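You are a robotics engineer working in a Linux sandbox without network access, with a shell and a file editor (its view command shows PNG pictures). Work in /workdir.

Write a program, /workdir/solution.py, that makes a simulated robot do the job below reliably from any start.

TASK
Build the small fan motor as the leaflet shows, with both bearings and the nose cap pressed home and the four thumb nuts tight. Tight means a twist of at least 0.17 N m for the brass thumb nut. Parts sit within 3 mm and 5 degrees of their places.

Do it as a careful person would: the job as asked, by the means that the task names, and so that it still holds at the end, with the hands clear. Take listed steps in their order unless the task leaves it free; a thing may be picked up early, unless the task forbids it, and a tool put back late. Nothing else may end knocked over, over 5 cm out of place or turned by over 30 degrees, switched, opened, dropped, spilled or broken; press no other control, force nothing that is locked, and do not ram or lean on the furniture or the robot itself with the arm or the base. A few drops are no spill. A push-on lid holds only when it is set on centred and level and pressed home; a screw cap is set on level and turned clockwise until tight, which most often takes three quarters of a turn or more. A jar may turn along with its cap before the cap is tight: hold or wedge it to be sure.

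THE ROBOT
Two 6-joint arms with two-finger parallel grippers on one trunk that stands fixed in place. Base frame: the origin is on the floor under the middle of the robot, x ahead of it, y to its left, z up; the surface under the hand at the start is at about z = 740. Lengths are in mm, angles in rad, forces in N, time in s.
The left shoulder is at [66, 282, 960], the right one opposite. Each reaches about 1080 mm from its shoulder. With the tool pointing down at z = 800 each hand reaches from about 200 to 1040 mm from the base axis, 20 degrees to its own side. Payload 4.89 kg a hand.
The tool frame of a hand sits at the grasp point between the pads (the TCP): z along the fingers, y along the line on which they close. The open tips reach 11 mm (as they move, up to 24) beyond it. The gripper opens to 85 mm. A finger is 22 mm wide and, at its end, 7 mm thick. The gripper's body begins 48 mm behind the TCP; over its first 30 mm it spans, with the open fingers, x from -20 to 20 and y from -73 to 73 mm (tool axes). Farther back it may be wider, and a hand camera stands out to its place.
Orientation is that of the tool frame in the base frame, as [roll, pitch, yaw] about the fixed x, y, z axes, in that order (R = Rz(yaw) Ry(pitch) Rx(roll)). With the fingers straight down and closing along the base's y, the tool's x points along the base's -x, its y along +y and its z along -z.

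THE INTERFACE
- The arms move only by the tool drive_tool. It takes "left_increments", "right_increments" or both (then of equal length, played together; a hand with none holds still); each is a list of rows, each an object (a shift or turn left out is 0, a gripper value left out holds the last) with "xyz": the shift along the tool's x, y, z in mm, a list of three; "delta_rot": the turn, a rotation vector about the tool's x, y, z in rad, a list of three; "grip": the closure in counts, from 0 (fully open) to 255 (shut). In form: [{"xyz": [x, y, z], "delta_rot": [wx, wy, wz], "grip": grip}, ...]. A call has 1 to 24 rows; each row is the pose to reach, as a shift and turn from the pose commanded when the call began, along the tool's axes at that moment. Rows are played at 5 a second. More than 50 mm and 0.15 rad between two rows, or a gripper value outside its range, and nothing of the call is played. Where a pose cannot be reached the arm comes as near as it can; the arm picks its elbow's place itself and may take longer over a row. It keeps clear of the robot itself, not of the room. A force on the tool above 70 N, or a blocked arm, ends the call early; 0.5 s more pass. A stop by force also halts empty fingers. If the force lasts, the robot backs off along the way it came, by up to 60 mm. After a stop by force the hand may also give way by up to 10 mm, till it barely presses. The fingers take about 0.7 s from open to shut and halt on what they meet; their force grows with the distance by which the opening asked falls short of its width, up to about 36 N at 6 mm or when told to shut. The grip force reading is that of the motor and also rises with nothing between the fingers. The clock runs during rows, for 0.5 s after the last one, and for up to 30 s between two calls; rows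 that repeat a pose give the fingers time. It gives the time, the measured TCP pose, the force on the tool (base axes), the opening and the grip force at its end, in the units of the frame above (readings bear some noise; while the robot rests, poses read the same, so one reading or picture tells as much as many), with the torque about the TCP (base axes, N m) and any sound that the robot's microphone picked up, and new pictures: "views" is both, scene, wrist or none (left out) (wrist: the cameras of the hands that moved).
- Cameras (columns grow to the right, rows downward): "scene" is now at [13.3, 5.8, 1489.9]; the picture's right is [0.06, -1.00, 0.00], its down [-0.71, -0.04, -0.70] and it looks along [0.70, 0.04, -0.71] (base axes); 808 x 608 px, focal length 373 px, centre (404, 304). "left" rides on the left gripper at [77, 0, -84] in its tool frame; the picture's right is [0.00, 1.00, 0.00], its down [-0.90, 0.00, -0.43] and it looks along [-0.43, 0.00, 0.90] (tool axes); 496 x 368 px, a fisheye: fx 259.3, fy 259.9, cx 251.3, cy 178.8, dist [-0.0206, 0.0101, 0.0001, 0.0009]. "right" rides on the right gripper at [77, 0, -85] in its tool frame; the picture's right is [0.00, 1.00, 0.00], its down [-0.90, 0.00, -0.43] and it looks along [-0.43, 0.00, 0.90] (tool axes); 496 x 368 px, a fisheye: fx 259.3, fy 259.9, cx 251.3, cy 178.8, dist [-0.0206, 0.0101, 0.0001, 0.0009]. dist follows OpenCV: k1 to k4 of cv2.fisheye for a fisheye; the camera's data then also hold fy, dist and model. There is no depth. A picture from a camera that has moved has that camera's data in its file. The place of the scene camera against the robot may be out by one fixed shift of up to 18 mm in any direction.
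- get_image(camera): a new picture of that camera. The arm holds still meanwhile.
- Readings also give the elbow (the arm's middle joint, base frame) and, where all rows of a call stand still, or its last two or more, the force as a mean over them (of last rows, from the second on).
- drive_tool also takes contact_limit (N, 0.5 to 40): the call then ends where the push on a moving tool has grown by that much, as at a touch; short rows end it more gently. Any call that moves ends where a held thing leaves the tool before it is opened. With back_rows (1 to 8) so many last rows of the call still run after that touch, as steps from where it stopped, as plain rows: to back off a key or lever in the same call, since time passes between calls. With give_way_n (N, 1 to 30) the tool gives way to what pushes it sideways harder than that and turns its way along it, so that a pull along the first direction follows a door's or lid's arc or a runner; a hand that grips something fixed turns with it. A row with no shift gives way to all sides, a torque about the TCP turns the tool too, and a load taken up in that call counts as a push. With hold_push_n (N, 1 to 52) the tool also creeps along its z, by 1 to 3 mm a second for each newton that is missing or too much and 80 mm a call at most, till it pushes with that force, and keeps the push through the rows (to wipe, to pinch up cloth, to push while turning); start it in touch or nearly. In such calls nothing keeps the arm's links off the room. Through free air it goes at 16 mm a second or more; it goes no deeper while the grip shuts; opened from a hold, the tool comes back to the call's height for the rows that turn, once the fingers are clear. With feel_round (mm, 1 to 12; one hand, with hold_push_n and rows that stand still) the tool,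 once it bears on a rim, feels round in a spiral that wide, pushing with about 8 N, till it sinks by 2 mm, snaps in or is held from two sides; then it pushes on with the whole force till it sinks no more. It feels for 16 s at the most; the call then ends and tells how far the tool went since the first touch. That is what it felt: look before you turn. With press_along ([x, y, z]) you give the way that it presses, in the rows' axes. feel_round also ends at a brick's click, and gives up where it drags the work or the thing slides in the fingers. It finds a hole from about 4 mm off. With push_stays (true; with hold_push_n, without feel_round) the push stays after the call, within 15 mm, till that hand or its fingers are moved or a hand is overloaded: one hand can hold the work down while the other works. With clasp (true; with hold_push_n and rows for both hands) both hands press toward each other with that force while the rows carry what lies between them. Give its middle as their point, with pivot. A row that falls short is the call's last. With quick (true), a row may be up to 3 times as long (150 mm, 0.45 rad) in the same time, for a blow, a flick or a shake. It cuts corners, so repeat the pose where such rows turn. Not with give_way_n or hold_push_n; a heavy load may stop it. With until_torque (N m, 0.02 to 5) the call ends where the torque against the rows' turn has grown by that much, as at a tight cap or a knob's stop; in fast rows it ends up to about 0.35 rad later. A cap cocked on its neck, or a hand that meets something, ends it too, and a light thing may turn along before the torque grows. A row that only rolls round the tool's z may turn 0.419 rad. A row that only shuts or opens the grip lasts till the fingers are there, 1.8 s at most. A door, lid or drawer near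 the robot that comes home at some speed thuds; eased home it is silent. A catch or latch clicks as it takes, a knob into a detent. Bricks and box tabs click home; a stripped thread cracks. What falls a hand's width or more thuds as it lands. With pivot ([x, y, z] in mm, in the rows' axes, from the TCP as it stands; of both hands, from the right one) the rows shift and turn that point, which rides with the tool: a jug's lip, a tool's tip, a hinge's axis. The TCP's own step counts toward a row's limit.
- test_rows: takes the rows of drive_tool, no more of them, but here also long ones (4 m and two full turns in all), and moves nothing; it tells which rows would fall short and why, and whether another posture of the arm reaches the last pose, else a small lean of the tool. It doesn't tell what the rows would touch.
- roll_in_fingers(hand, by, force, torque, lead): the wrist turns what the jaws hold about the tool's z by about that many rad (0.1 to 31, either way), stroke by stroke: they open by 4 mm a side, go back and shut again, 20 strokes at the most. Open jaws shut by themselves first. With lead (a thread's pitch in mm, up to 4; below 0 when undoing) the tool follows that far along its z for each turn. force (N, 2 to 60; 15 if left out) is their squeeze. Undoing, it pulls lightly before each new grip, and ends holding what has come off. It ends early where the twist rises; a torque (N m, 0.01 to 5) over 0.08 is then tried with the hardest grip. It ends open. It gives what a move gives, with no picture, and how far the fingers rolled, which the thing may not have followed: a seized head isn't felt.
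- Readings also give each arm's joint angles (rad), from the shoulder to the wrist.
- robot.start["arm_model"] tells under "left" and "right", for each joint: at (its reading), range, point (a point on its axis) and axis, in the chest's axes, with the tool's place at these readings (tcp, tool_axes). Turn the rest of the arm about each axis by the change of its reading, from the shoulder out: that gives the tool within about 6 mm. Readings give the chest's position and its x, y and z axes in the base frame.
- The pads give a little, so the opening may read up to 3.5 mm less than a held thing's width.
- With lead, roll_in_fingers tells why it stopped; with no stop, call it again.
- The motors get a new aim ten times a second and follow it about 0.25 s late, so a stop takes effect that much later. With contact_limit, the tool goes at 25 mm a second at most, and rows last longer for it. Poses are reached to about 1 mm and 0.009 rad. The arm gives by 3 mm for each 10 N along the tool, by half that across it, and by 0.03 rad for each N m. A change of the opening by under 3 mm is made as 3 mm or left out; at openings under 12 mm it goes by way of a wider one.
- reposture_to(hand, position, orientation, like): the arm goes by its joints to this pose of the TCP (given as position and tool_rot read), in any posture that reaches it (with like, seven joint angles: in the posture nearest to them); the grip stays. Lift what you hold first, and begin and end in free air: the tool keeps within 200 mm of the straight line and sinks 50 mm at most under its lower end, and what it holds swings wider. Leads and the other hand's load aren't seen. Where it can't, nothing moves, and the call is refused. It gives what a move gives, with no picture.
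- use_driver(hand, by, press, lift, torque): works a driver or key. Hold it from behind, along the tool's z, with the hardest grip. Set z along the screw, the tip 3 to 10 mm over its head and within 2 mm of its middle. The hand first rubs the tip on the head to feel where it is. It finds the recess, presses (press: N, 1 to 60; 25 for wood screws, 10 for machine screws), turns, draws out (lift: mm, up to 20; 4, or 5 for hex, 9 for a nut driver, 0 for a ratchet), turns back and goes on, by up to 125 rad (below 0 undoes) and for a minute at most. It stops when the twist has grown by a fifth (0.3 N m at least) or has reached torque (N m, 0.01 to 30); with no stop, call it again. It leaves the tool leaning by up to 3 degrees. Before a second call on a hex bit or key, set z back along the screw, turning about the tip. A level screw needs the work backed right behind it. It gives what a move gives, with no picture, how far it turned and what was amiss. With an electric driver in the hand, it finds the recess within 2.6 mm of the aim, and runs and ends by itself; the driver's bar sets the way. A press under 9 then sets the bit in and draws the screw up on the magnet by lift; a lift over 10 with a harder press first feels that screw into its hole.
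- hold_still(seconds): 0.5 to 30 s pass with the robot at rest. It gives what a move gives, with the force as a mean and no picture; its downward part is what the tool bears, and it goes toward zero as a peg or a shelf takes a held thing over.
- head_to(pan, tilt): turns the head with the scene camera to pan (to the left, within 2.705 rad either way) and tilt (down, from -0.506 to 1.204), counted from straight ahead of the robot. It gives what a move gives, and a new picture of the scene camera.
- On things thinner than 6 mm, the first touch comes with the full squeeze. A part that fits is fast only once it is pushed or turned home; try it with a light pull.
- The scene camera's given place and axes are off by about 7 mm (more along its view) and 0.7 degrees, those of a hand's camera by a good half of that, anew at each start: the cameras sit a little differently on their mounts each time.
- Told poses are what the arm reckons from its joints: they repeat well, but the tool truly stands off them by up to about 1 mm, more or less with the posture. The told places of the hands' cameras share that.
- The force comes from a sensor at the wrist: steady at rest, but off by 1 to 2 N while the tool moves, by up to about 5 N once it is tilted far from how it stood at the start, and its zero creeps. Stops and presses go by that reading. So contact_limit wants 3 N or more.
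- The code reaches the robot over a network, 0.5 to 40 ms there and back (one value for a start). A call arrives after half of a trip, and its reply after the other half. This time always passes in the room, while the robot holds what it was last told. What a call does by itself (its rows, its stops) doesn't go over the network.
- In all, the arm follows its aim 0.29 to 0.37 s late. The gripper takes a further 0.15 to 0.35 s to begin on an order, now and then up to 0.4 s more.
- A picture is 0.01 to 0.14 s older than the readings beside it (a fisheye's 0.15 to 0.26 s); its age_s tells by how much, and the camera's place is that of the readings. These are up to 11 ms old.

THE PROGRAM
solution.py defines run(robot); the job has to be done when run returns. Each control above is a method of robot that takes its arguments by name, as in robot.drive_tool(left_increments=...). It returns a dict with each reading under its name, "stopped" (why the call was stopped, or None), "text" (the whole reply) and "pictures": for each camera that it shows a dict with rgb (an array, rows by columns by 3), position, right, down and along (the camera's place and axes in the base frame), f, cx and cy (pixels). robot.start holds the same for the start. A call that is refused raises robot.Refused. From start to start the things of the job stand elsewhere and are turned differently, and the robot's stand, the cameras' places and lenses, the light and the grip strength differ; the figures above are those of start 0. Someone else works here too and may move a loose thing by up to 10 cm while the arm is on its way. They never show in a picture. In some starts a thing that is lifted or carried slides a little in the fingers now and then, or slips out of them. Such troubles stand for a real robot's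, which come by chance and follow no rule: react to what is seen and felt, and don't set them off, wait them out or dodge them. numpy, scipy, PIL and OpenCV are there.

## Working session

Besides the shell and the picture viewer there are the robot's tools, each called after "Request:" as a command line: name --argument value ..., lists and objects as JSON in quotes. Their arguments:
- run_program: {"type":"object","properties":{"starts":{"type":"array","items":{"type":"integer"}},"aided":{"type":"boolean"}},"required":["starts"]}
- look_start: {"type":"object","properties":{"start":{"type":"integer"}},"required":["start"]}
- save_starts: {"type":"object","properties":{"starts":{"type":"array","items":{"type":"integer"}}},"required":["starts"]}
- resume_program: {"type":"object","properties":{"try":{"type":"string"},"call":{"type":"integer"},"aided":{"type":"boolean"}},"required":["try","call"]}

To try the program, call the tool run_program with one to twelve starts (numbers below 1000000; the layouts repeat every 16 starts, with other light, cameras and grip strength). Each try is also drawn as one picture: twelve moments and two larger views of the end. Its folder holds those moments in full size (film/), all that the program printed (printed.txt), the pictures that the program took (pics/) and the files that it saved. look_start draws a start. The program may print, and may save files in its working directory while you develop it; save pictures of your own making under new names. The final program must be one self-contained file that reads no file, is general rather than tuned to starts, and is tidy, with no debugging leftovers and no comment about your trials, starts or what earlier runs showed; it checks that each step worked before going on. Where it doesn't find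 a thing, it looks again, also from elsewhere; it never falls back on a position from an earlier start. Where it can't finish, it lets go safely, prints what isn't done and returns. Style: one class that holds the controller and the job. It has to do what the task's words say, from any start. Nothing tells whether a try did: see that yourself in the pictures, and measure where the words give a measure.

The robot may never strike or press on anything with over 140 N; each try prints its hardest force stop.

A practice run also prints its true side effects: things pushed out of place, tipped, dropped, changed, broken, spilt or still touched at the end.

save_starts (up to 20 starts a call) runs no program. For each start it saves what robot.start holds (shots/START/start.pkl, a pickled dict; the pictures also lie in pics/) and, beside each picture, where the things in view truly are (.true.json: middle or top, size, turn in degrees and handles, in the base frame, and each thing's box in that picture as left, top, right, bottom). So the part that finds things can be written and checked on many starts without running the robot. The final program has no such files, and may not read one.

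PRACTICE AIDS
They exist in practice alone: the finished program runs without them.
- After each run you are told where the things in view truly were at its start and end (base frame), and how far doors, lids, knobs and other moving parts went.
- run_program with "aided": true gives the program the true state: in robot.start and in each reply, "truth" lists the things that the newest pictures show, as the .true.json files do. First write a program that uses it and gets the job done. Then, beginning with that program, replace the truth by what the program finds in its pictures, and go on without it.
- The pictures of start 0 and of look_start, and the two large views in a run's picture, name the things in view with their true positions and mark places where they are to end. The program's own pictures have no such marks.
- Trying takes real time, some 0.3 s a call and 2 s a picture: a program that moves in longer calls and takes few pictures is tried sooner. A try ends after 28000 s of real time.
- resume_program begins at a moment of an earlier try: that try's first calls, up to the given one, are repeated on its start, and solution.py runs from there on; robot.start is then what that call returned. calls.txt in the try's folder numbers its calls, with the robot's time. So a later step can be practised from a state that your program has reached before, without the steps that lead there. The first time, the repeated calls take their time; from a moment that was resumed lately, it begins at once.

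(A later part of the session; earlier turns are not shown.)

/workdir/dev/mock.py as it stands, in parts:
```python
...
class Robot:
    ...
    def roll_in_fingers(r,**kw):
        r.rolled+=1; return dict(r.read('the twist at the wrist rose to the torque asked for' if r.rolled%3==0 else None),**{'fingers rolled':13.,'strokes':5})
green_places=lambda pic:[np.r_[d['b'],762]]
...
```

```bash
cd /workdir; f(){ grep -v -E "examine|carried|at part|SOUND| hold | held " | sed -E 's/axes=.*width/width/; s/; the commanded[^[]*//; s/ r[0-9]+ / /; s/stopped in //; s/the force on the tool changed by as much as was asked/touch/; s/the twist at the wrist rose to the torque asked for/TORQUE/' | cut -c1-150; }; echo 39; sed -n '/STEP 13/,$p' runs/013_start39/log.txt | f | head -75;
```

```text
39
c280 v128 t772 === STEP 13 nut
c283 v130 t785 plan right True [ 835.48 -409.76  789.76] -0.00 -0.00 38.70 (20.00 8.21 1.23) -8.20
c284 v131 t790 plan right True [ 835.55 -409.9   789.76] -0.00 -0.00 38.70 (20.00 8.21 1.23) -8.20
c290 v133 t803 base [ 0.43 -0.18  0.  ] 1.36 0.95
c292 v133 t807 mouth nut [ 678.8 -100.   870.8] tilt 0 m 0.00  [ 0.18 -1.27 -0.  ] 0.26
c294 v133 t810 STOP row 8 (right hand): touch[ 678.3 -101.8  879.2] (0.00 0.10 1.60) 20.80
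c294 v133 t810 lowered 842.00 842 (0.00 0.10 1.60)
c297 v133 t876 roll 18.33 7 [ 678.8 -101.4  877.2] 2.64 None
c298 v133 t946 roll 13.49 6 [ 674.1 -105.8  874.4] 2.64 None
c299 v133 t1012 roll 5.78 7 [ 680.1 -102.6  876.8] -1.09 TORQUE
c300 v134 t1014 confirm nut [ 679.  -101.2  848. ] tilt 0 m 0.00  0.61
c300 v134 t1014 === STEP 14 nut
c303 v136 t1024 plan right True [ 699.67 -450.75  789.76] -0.00 -0.00 38.70 (20.00 8.21 1.73) -9.02
c304 v137 t1028 plan right True [ 699.57 -450.83  789.76] -0.00 -0.00 38.70 (20.00 8.21 1.73) -9.02
c310 v139 t1040 base [ 1.46 -2.05  0.  ] -14.36 0.65
c312 v139 t1044 mouth nut [743.2 -41.4 870.8] tilt 0 m 0.00 [true [0.8 0.4 0.2] t0] [-0.34 -0.41 -0.  ] 0.26
c314 v139 t1048 STOP row 8 (right hand): touch[742.9 -42.6 880.1] (0.10 0.10 1.80) 20.80
c314 v139 t1048 lowered 841.70 842 (0.10 0.10 1.80)
c317 v139 t1114 roll 18.33 7 [743.6 -42.8 877.8] 2.69 None
c318 v139 t1199 roll 12.57 6 [747.1 -45.2 878.6] -0.47 it has come off its thread and is still held
c319 v139 t1235 roll 6.30 5 [749.1 -42.8 877.8] 0.16 TORQUE
c320 v140 t1237 confirm nut [742.9 -41.8 848. ] tilt 0 m 0.00 [true [ 7.1 -0.2  0. ] t0] 0.17
c320 v140 t1237 LOOK AGAIN
c322 v142 t1246 base [ 0.37 -0.38  0.  ] -2.47 0.54
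c322 v142 t1246 confirm nut [743.2 -42.1 848. ] tilt 0 m 0.00 [true [6.8 0.1 0. ] t0] 0.09
c322 v142 t1246 confirm nut [743.2 -42.1 848. ] tilt 0 m 0.00 [true [6.8 0.1 0. ] t0] 0.08
c326 v146 t1256 === STEP 15 nut
c328 v148 t1268 plan right True [ 701.72 -356.76  789.76] -0.00 -0.00 38.70 (20.00 8.21 1.71) -7.14
c329 v149 t1272 plan right True [ 701.7  -356.77  789.76] -0.00 -0.00 38.70 (20.00 8.21 1.71) -7.14
c335 v151 t1284 base [-0.32 -0.37  0.  ] -4.10 0.50
c337 v151 t1288 mouth nut [681.7 -41.  870.8] tilt 0 m 0.00  [-0.58 -0.15 -0.  ] -0.26
c339 v151 t1290 STOP row 6 (right hand): touch[681.2 -41.5 888. ] (-0.20 0.30 1.30) 20.80
c339 v151 t1290 lowered 850.20 842 (-0.20 0.30 1.30)
c341 v151 t1293 STOP row 3 (right hand): touch[681.  -41.7 887.9] (-0.40 0.60 1.20) 20.80
c341 v151 t1293 lowered 850.10 842 (-0.40 0.60 1.20)
c342 v151 t1297 FELT [677.66 -43.35 837.4 ] (first touch: [-2.9, -1.8, -12.8])
c343 v151 t1298 lowered 837.40 842 (-0.20 -0.30 1.10)
c353 v152 t1319 confirm nut [681.1 -41.2 848. ] tilt 0 m 0.00  0.25
c353 v152 t1319 LOOK AGAIN
c355 v154 t1327 base [0.18 0.06 0.  ] 0.27 0.48
c355 v154 t1327 confirm nut [681.2 -41.2 848. ] tilt 0 m 0.00  0.11
c355 v154 t1327 confirm nut [681.2 -41.2 848. ] tilt 0 m 0.00  0.00
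c359 v158 t1337 found nut [595.  -37.6 762.1] tilt 90 m 0.48 
c359 v158 t1337 SETBACK the nut has not stayed in its place
c359 v158 t1337 === STEP 15 nut
c364 v161 t1363 SETBACK what looked like a nut is a collar
c364 v161 t1363 === STEP 15 nut
c368 v164 t1381 plan right False [600.29 -37.77 784.36] -0.02 -0.00 38.70 (20.00 12.22 1.66) 199.28
c369 v165 t1386 plan right False [600.24 -37.63 784.36] -0.02 -0.00 38.70 (20.00 12.22 1.66) 199.27
c374 v166 t1395 put down [595.01 -39.7  752.  ] 0 -0.00 False
c376 v167 t1401 STOP row 12 (right hand): touch[599.9 -40.  784. ] (0.00 0.10 1.60) 20.30
c376 v167 t1401 down nut [594.8 -40.  761.8] tilt 90 m 0.00  [-0.17 -0.3  -0.3 ]
c378 v167 t1404 === STEP 15 nut
c382 v170 t1421 plan right False [599.75 -39.59 784.36] -0.00 -0.00 38.70 (20.00 12.22 1.66) 199.21
c383 v171 t1426 plan right False [599.65 -39.58 784.36] -0.00 -0.00 38.70 (20.00 12.22 1.66) 199.21
c388 v172 t1435 put down [595.01 -39.7  752.  ] 0 -0.00 False
c390 v173 t1441 STOP row 12 (right hand): touch[600.  -39.5 784.4] (-0.10 0.50 1.40) 20.30
c390 v173 t1441 down nut [594.9 -39.5 762.1] tilt 90 m 0.00  [-0.16  0.2   0.  ]
c392 v173 t1444 === STEP 15 nut
c396 v176 t1461 plan right False [600.05 -39.15 784.36] -0.00 -0.00 38.70 (20.00 12.22 1.66) 199.22
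c397 v177 t1466 plan right False [600.07 -39.19 784.36] -0.00 -0.00 38.70 (20.00 12.22 1.66) 199.22
c402 v178 t1476 put down [595.01 -39.7  752.  ] 0 -0.00 False
c404 v179 t1482 STOP row 12 (right hand): touch[600.3 -39.5 784.3] (-0.40 0.70 1.20) 20.30
c404 v179 t1482 down nut [595.4 -39.5 762. ] tilt 90 m 0.00  [ 0.36  0.2  -0.1 ]
c406 v179 t1485 === STEP 15 nut
c410 v182 t1502 plan right False [600.12 -39.1  784.36] 0.01 -0.00 38.70 (20.00 12.22 1.66) 199.24
c411 v183 t1507 plan right False [600.14 -39.25 784.36] -0.00 -0.00 38.70 (20.00 12.22 1.66) 199.22
c416 v184 t1516 put down [595.01 -39.7  752.  ] 0 -0.00 False
c418 v185 t1522 STOP row 13 (right hand): touch[599.7 -39.5 784. ] (-0.50 0.30 1.70) 20.30
c418 v185 t1522 down nut [594.7 -39.5 761.9] tilt 90 m 0.00  [-0.27  0.2  -0.2 ]
c420 v185 t1526 === STEP 15 nut
c424 v188 t1542 plan right False [599.54 -39.28 784.36] -0.00 -0.00 38.70 (20.00 12.22 1.66) 199.22
c425 v189 t1547 plan right False [599.55 -39.27 784.36] -0.00 -0.00 38.70 (20.00 12.22 1.66) 199.22
c430 v190 t1556 put down [595.01 -39.7  752.  ] 0 0.00 False
c432 v191 t1562 STOP row 12 (right hand): touch[600.2 -39.8 784.5] (-0.30 0.20 1.40) 20.30
```

```bash
cd /workdir; for s in 32 33 35 37 40 42 43 44 45 47; do echo "== $s"; sed -n '/STEP 13/,/STEP 17/p' runs/013_start$s/log.txt | grep -E " roll | base |mouth" | awk '/ roll /{gsub(/[][]/,""); printf "%s/%s@%s%s ",$6,$7,$10,($12=="None"?"":"T"); next} / base /{printf "\n%s %s %s %s %s | ",$6,$7,$8,$9,$10$11}' ; echo; done
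```

```text
== 32

[-0.01 -0.16 0. ] -0.560.97 | 18.33/7@877.3 15.71/6@875.2 3.51/4@875.2T 
[ 0.11 -0.1 0. ]-0.89 | 18.85/7@877.1 15.71/6@875. 2.22/3@874.6T 
[0.25 0.06 0. ] 0.330.97 | 17.63/7@878.4 15.71/6@877.6 3.94/4@877.7T 
[-0.34 -0.08 0. ] -0.210.87 | 17.80/7@877.2 15.71/6@876.4 3.94/4@876.7T 
== 33

[-0.04 -0.19 0. ] -0.020.99 | 18.33/7@878.5 15.71/6@876.3 3.42/4@876.1T 
[-0.11 0.04 0. ] -0.311.00 | 18.15/7@877.7 15.71/6@875.3 3.51/4@874.9T 
[-0.1 0.48 0. ] 1.290.98 | 17.63/7@878.4 15.71/6@877.3 3.96/4@877.4T 
[-0.21 -0.37 0. ] 2.510.92 | 17.80/7@878.1 15.71/6@878. 3.96/4@877.4T 
== 35

[ 0.27 -0.2 0. ]-0.12 | 18.15/7@878.2 15.71/6@876.1 3.56/4@875.9T 
[-0.23 -0.09 0. ] -1.870.98 | 18.15/7@877.1 15.71/6@875. 3.54/4@877.9T 
[-0.07 -0.4 0. ] -1.310.96 | 18.50/7@877.6 15.71/6@876.7 3.18/4@876.6T 
[-0.12 -0.04 0. ] -2.330.81 | 17.63/7@877.6 15.71/6@875.7 4.00/4@875.7T 
== 37

[ 0.18 -0.14 0. ]-0.86 | 18.33/7@878.1 15.71/6@876.6 3.49/4@876.5T 
[-0.34 -0.05 0. ] -4.140.98 | 18.33/7@878.4 15.71/6@877.7 3.49/4@877.5T 
[-0.02 0.39 0. ] 1.110.98 | 17.80/7@878. 15.71/6@877.6 3.94/4@877.5T 
[-0.32 0.13 0. ] -2.220.67 | 17.98/7@877.3 15.71/6@877. 3.93/4@877.2T 
== 40

[ 0.17 -0.17 0. ]1.07 | 18.15/7@878.4 15.71/6@876.6 3.70/4@876.1T 
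[-0.25 -0.32 0. ] -2.080.98 | 18.15/7@878. 15.71/6@876.4 3.51/4@875.4T 
[-0.26 0.26 0. ] 1.870.99 | 17.63/7@877.3 8.38/5@875.T 
[-5.15 3.3 0. ] -53.820.82 | 
[-0.51 0.26 0. ] -10.610.68 | 17.63/7@878.4 15.71/6@876.9 4.42/4@876.6T 
== 42

[-0.19 -0.19 0. ] 0.030.98 | 18.33/7@878. 15.71/6@875.8 2.44/4@875.6T 
[0.24 0.05 0. ] -2.731.00 | 18.33/7@876.7 15.71/6@875.6 3.54/4@875.7T 
[-0.26 0.17 0. ] 0.650.99 | 17.80/7@878.2 15.71/6@878. 4.00/4@876.8T 
[-0.1 -0.17 0. ] 1.620.93 | 17.80/7@878.9 15.71/6@877.1 4.00/4@877.6T 
== 43

[ 0.28 -0.17 0. ]-1.87 | 18.15/7@877. 15.71/6@877.5 3.53/4@877.7T 
[-0.45 -0.11 0. ] -4.890.97 | 18.15/7@878.2 15.71/6@877.1 3.98/4@877.5T 
[0.07 0.01 0. ] -1.890.99 | 17.45/7@877.8 15.71/6@875.7 4.42/4@876.1T 
== 44

[ 0.18 -0.24 0. ]-0.85 | 18.33/7@878.1 15.71/6@876.4 3.47/4@878.2T 
[-0.34 -0.39 0. ] -2.560.82 | 18.85/7@877.2 15.71/6@875. 2.39/4@874.8T 
[-0.04 -0.03 0. ] 0.060.99 | 17.63/7@877.8 15.71/6@877.3 4.31/4@877.1T 
[-3.92 2.88 0. ] -43.950.94 | 
[ 0.09 -0.18 0. ]-9.33 | 17.63/7@878.3 15.71/6@876.7 8.73/9@876.6T 
== 45

[-0.12 -0.47 0. ] 1.110.94 | 18.15/7@878. 15.71/6@876. 3.58/4@875.8T 
[-0.33 0.12 0. ] -3.000.94 | 18.15/7@877.7 15.71/6@878.1 3.58/4@877.1T 
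[-0.01 -0.24 0. ] -1.900.96 | 17.63/7@878. 15.71/6@876.6 4.47/4@877.5T 
[-0.18 -0.12 0. ] 1.880.90 | 17.80/7@877.9 15.71/6@877.7 7.84/8@878.6T 
== 47

[ 0.03 -0.3 0. ]1.68 | 18.33/7@878.1 15.88/6@876.2 3.16/4@876.6T 
[-0.3 0.18 0. ] -4.150.95 | 18.33/7@878.6 15.71/6@876.5 3.49/4@876.2T 
[0.16 0.01 0. ] 1.410.99 | 17.80/7@877.7 15.71/6@877.1 3.93/4@877.3T 
[-0.27 0.04 0. ] -1.650.91 | 17.98/7@876.4 15.71/6@874.8 3.93/5@876.1T 
```

```bash
cd /workdir; cat > f.sh <<'E'
#!/bin/bash
sed -E 's/axes=.*width/width/; s/; the commanded[^[]*//; s/ r[0-9]+ / /; s/stopped in //; s/the force on the tool changed by as much as was asked/touch/; s/the twist at the wrist rose to the torque asked for/TORQUE/; s/ tilt 0 m 0.00//' | cut -c1-${1:-150}
E
chmod +x f.sh; echo 32; sed -n '/STEP 19/,$p' runs/013_start32/log.txt | grep -v -E "carried|at part|SOUND|STOP|===" | ./f.sh | head -34; echo 41;  sed -n '/STEP 0/,$p' runs/013_start41/log.txt | ./f.sh | head -16; echo 35; grep -E "found (cap|long|short)" runs/013_start35/log.txt | ./f.sh | tail -8; echo 33; grep -B7 -A12 "SLID" runs/013_start33/log.txt | grep -E "carried|SLID|hold|held" | ./f.sh
```

```text
32
c466 v202 t1856 examine cap [ 974.9 -306.4  751. ] tilt 90 m 0.58  [ 4.21  0.55 -0.  ] (0.47 0.42 0.56)
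c466 v202 t1856 plan right False [ 967.07 -305.37  771.38] -0.14 0.26 40 (20.00 15.15 0.83) 197.19
c467 v203 t1860 examine cap [ 974.9 -306.4  751. ] tilt 90 m 0.60  [-0.02 -0.01 -0.  ] (0.47 0.41 0.56 0.52)
c467 v203 t1860 plan right False [ 967.06 -305.31  771.38] -0.14 0.26 40 (20.00 15.15 0.83) 197.21
c470 v203 t1867 held name=cap middle=[-2.34  0.   21.85] width=22 lean=1.83 twist=0.00 22.10 38.60
c472 v204 t1869 hold cap [-0.16 -0.   -0.23] 0.01 0.29
c472 v204 t1869 put down [ 694.82 -179.86  752.  ] 0 0.26 False
c473 v205 t1873 hold cap [-0.44  0.   -0.13] 0.02 0.34
c474 v205 t1876 down cap [ 695.  -179.6  762.3] tilt 90 m 0.00  [ 0.2   0.26 -0.7 ]
c479 v208 t1891 examine cap [ 694.9 -176.6  763. ] tilt 90 m 0.67  [-0.09  3.   -0.01] (0.54 0.50 0.61)
c479 v208 t1891 plan right False [ 703.47 -176.56  777.58] 0.00 -0.79 40 (20.00 11.16 0.67) 114.76
c480 v209 t1896 examine cap [ 694.9 -176.6  763. ] tilt 90 m 0.70  [0.05 0.01 0.  ] (0.54 0.49 0.61 0.55)
c480 v209 t1896 plan right False [ 703.52 -176.54  777.58] 0.00 -0.79 40 (20.00 11.16 0.67) 114.77
c483 v209 t1902 held name=cap middle=[-3.98  0.   16.86] width=22 lean=0.78 twist=0.00 22.10 38.60
c485 v210 t1904 SLID cap [ 1.32  0.   -0.19] 0.26 0.45
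c485 v210 t1904 put down [ 694.82 -179.86  752.  ] 0 0.52 True
c486 v211 t1909 SLID cap [ 1.27 -0.    0.23] 0.27 0.47
c486 v211 t1909 put down [ 694.82 -179.86  752.  ] 0 -0.51 False
c487 v212 t1914 hold cap [0.53 0.   0.3 ] 0.03 0.47
c488 v212 t1917 down cap [ 694.8 -179.5  765.5] tilt 90 m 0.00  [-0.07  0.36  2.49]
c493 v215 t1932 examine cap [ 698.8 -177.2  763. ] tilt 90 m 0.68  [ 4.07  2.31 -0.02] (0.53 0.53 0.62)
c493 v215 t1932 plan right False [ 707.42 -176.99  777.58] 0.03 -0.79 40 (20.00 11.16 0.63) 114.79
c494 v216 t1937 examine cap [ 698.9 -177.2  763. ] tilt 90 m 0.71  [ 0.05  0.03 -0.  ] (0.54 0.52 0.62 0.56)
c494 v216 t1937 plan right False [ 707.47 -176.95  777.58] 0.03 -0.79 40 (20.00 11.16 0.63) 114.79
c497 v216 t1943 held name=cap middle=[-4.12  0.   16.03] width=22 lean=0.78 twist=0.00 22.10 39.10
c499 v217 t1945 SLID cap [-2.17 -0.    2.21] 0.09 0.42
c499 v217 t1945 put down [ 694.82 -179.86  752.  ] 0 0.52 True
c500 v218 t1950 SLID cap [ 1.46 -0.    0.14] 0.29 0.48
c500 v218 t1950 put down [ 694.82 -179.86  752.  ] 0 -0.50 False
c501 v219 t1955 hold cap [0.95 0.   0.34] 0.04 0.47
c502 v219 t1958 down cap [ 693.6 -180.4  765.8] tilt 88 m 0.00  [-0.2  -0.64  2.66]
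c507 v222 t1974 examine cap [ 698.5 -178.6  763. ] tilt 90 m 0.67  [ 4.92  1.79 -0.46] (0.54 0.51 0.61)
c507 v222 t1974 plan right False [ 707.11 -178.71  777.58] -0.01 -0.79 40 (20.00 11.16 0.65) 114.73
c508 v223 t1978 examine cap [ 698.5 -178.6  763. ] tilt 90 m 0.70  [-0.03  0.04  0.  ] (0.53 0.51 0.61 0.56)
41
c30 v38 t80 === STEP 0 bearing
c32 v40 t120 examine bearing [830.9 384.7 744.5] tilt 0 m 0.85 [true [ 0.1  0.3 -0.5] t0] [-0.61  0.03 -0.  ] (0.81 0.77)
c32 v40 t120 plan left True [828.93 391.96 767.16] -1.31 -0.00 48 (16.69 3.93 1.26) 3.49
c33 v41 t126 examine bearing [831.  384.6 744.5] tilt 0 m 0.87 [true [ 0.   0.4 -0.5] t0] [ 0.09 -0.14 -0.  ] (0.81 0.77 0.80)
c33 v41 t126 plan left True [829.01 391.82 767.16] -1.31 -0.00 48 (16.56 3.93 1.26) 3.49
c35 v41 t133 at part bearing [831.  384.6 744.5] tilt 0 m 0.87 [true [ 0.   0.4 -0.5] t0] [ 0.19  0.18 -0.26]
c36 v41 t135 held name=bearing middle=[-7.63 -0.   22.5 ] width=30 lean=0.00 twist=0.00 29.70 30.80
c38 v42 t136 carried bearing [830.7 384.5 769.4] [true [0.3 0.5 0.6] t0]
c38 v42 t136 hold bearing [-0.47  0.    0.53] 0.01 0.78
c38 v42 t136 SETBACK the bearing cannot be brought in as it is held
c38 v42 t136 === STEP 0 bearing
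c38 v42 t136 put down [814.96 265.05 752.  ] 0 0.00 True
c39 v43 t141 carried bearing [814.4 265.2 781.3] [true [-0.4 -0.2 -0.3] t0]
c39 v43 t141 hold bearing [ 0.06  0.   -0.01] 0.01 0.66
c40 v43 t144 STOP row 12 (left hand): touch[806.9 265.  778.9] (-0.30 -0.10 0.70) 29.70
c40 v43 t144 down bearing [814.5 265.1 756.4] [true [-0.5 -0.1  0.6] t0] [-0.43 -0.05 -0.1 ]
35
c451 v235 t1819 found long spacer [ 654.9 -374.8  752.1] tilt 106 m 0.36 
c451 v235 t1819 found long spacer [ 502.8 -344.8  750.1] tilt 102 m 0.30 
c451 v235 t1819 found long spacer [ 796.9 -345.9  754.1] tilt 80 m 0.29 
c451 v235 t1819 found long spacer [641.6 433.8 746.3] tilt 90 m 0.29 
c464 v259 t1876 found long spacer [ 642.4 -373.7  753.8] tilt 97 m 0.33 
c464 v259 t1876 found long spacer [ 790.  -353.2  751.6] tilt 68 m 0.29 
c464 v259 t1876 found long spacer [641.4 433.8 752.4] tilt 101 m 0.28 
c464 v259 t1876 found long spacer [814.5 -45.4 746.3] tilt 90 m 0.26 
33
c362 v155 t1572 held name=collar middle=[ 0.01 -0.   20.4 ] width=17.80 lean=-0.00 twist=0.00 18.00 33.90
c364 v156 t1574 carried collar [671.5 305.3 784.4] [true [ 0.5  0.7 -0.4] t0]
c364 v156 t1574 hold collar [-0.18  0.    0.09] 0.01 0.35
c365 v157 t1578 carried collar [658.  -21.1 914.7] [true [1.  1.1 0.3] t0]
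c365 v157 t1578 SLID collar [-1.86  0.    2.71] 0.08 0.41
c366 v158 t1582 carried collar [544.5 -20.6 783.4] [true [-0.5  0.6  2.6] t4]
c366 v158 t1582 hold collar [-0.07  0.   -0.38] 0.03 0.33
```

```bash
cd /workdir; ls; wc -l src/* dev/*.py
```

```text
build.py
dev
f.sh
m0.png
m1.png
mont.py
pics
runs
shots
solution.py
src
start0
tr.py
   102 src/a_head.py
    72 src/b_cam.py
   194 src/c_shapes.py
    94 src/d_parts.py
   254 src/e_find.py
   122 src/f_grip.py
   717 src/g_job.py
    40 dev/ba.py
    63 dev/base.py
    54 dev/basefit.py
    45 dev/cal.py
    27 dev/cam.py
    52 dev/ctl.py
   153 dev/ctl2.py
    18 dev/data.py
    43 dev/dims.py
    18 dev/e1.py
    27 dev/e2.py
    21 dev/e3.py
    58 dev/e4.py
    29 dev/e5.py
    70 dev/e6.py
    38 dev/e7.py
    38 dev/e8.py
     4 dev/ed.py
    45 dev/harness.py
    21 dev/lay.py
    34 dev/meas.py
    84 dev/mock.py
     1 dev/model1.py
    13 dev/mos.py
    91 dev/old_a_head.py
   121 dev/old_b_cam.py
    25 dev/runs.py
    14 dev/t1.py
    11 dev/t10.py
    22 dev/t11.py
    16 dev/t12.py
    22 dev/t13.py
    14 dev/t14.py
    27 dev/t15.py
     5 dev/t16.py
    11 dev/t17.py
    20 dev/t2.py
    17 dev/t3.py
    32 dev/t4.py
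    22 dev/t5.py
    14 dev/t6.py
    13 dev/t7.py
     7 dev/t8.py
    28 dev/t9.py
    12 dev/u1.py
     8 dev/u2.py
    24 dev/u3.py
    14 dev/u4.py
    12 dev/u5.py
    18 dev/u6.py
    16 dev/u7.py
     7 dev/z.py
  3194 total
```

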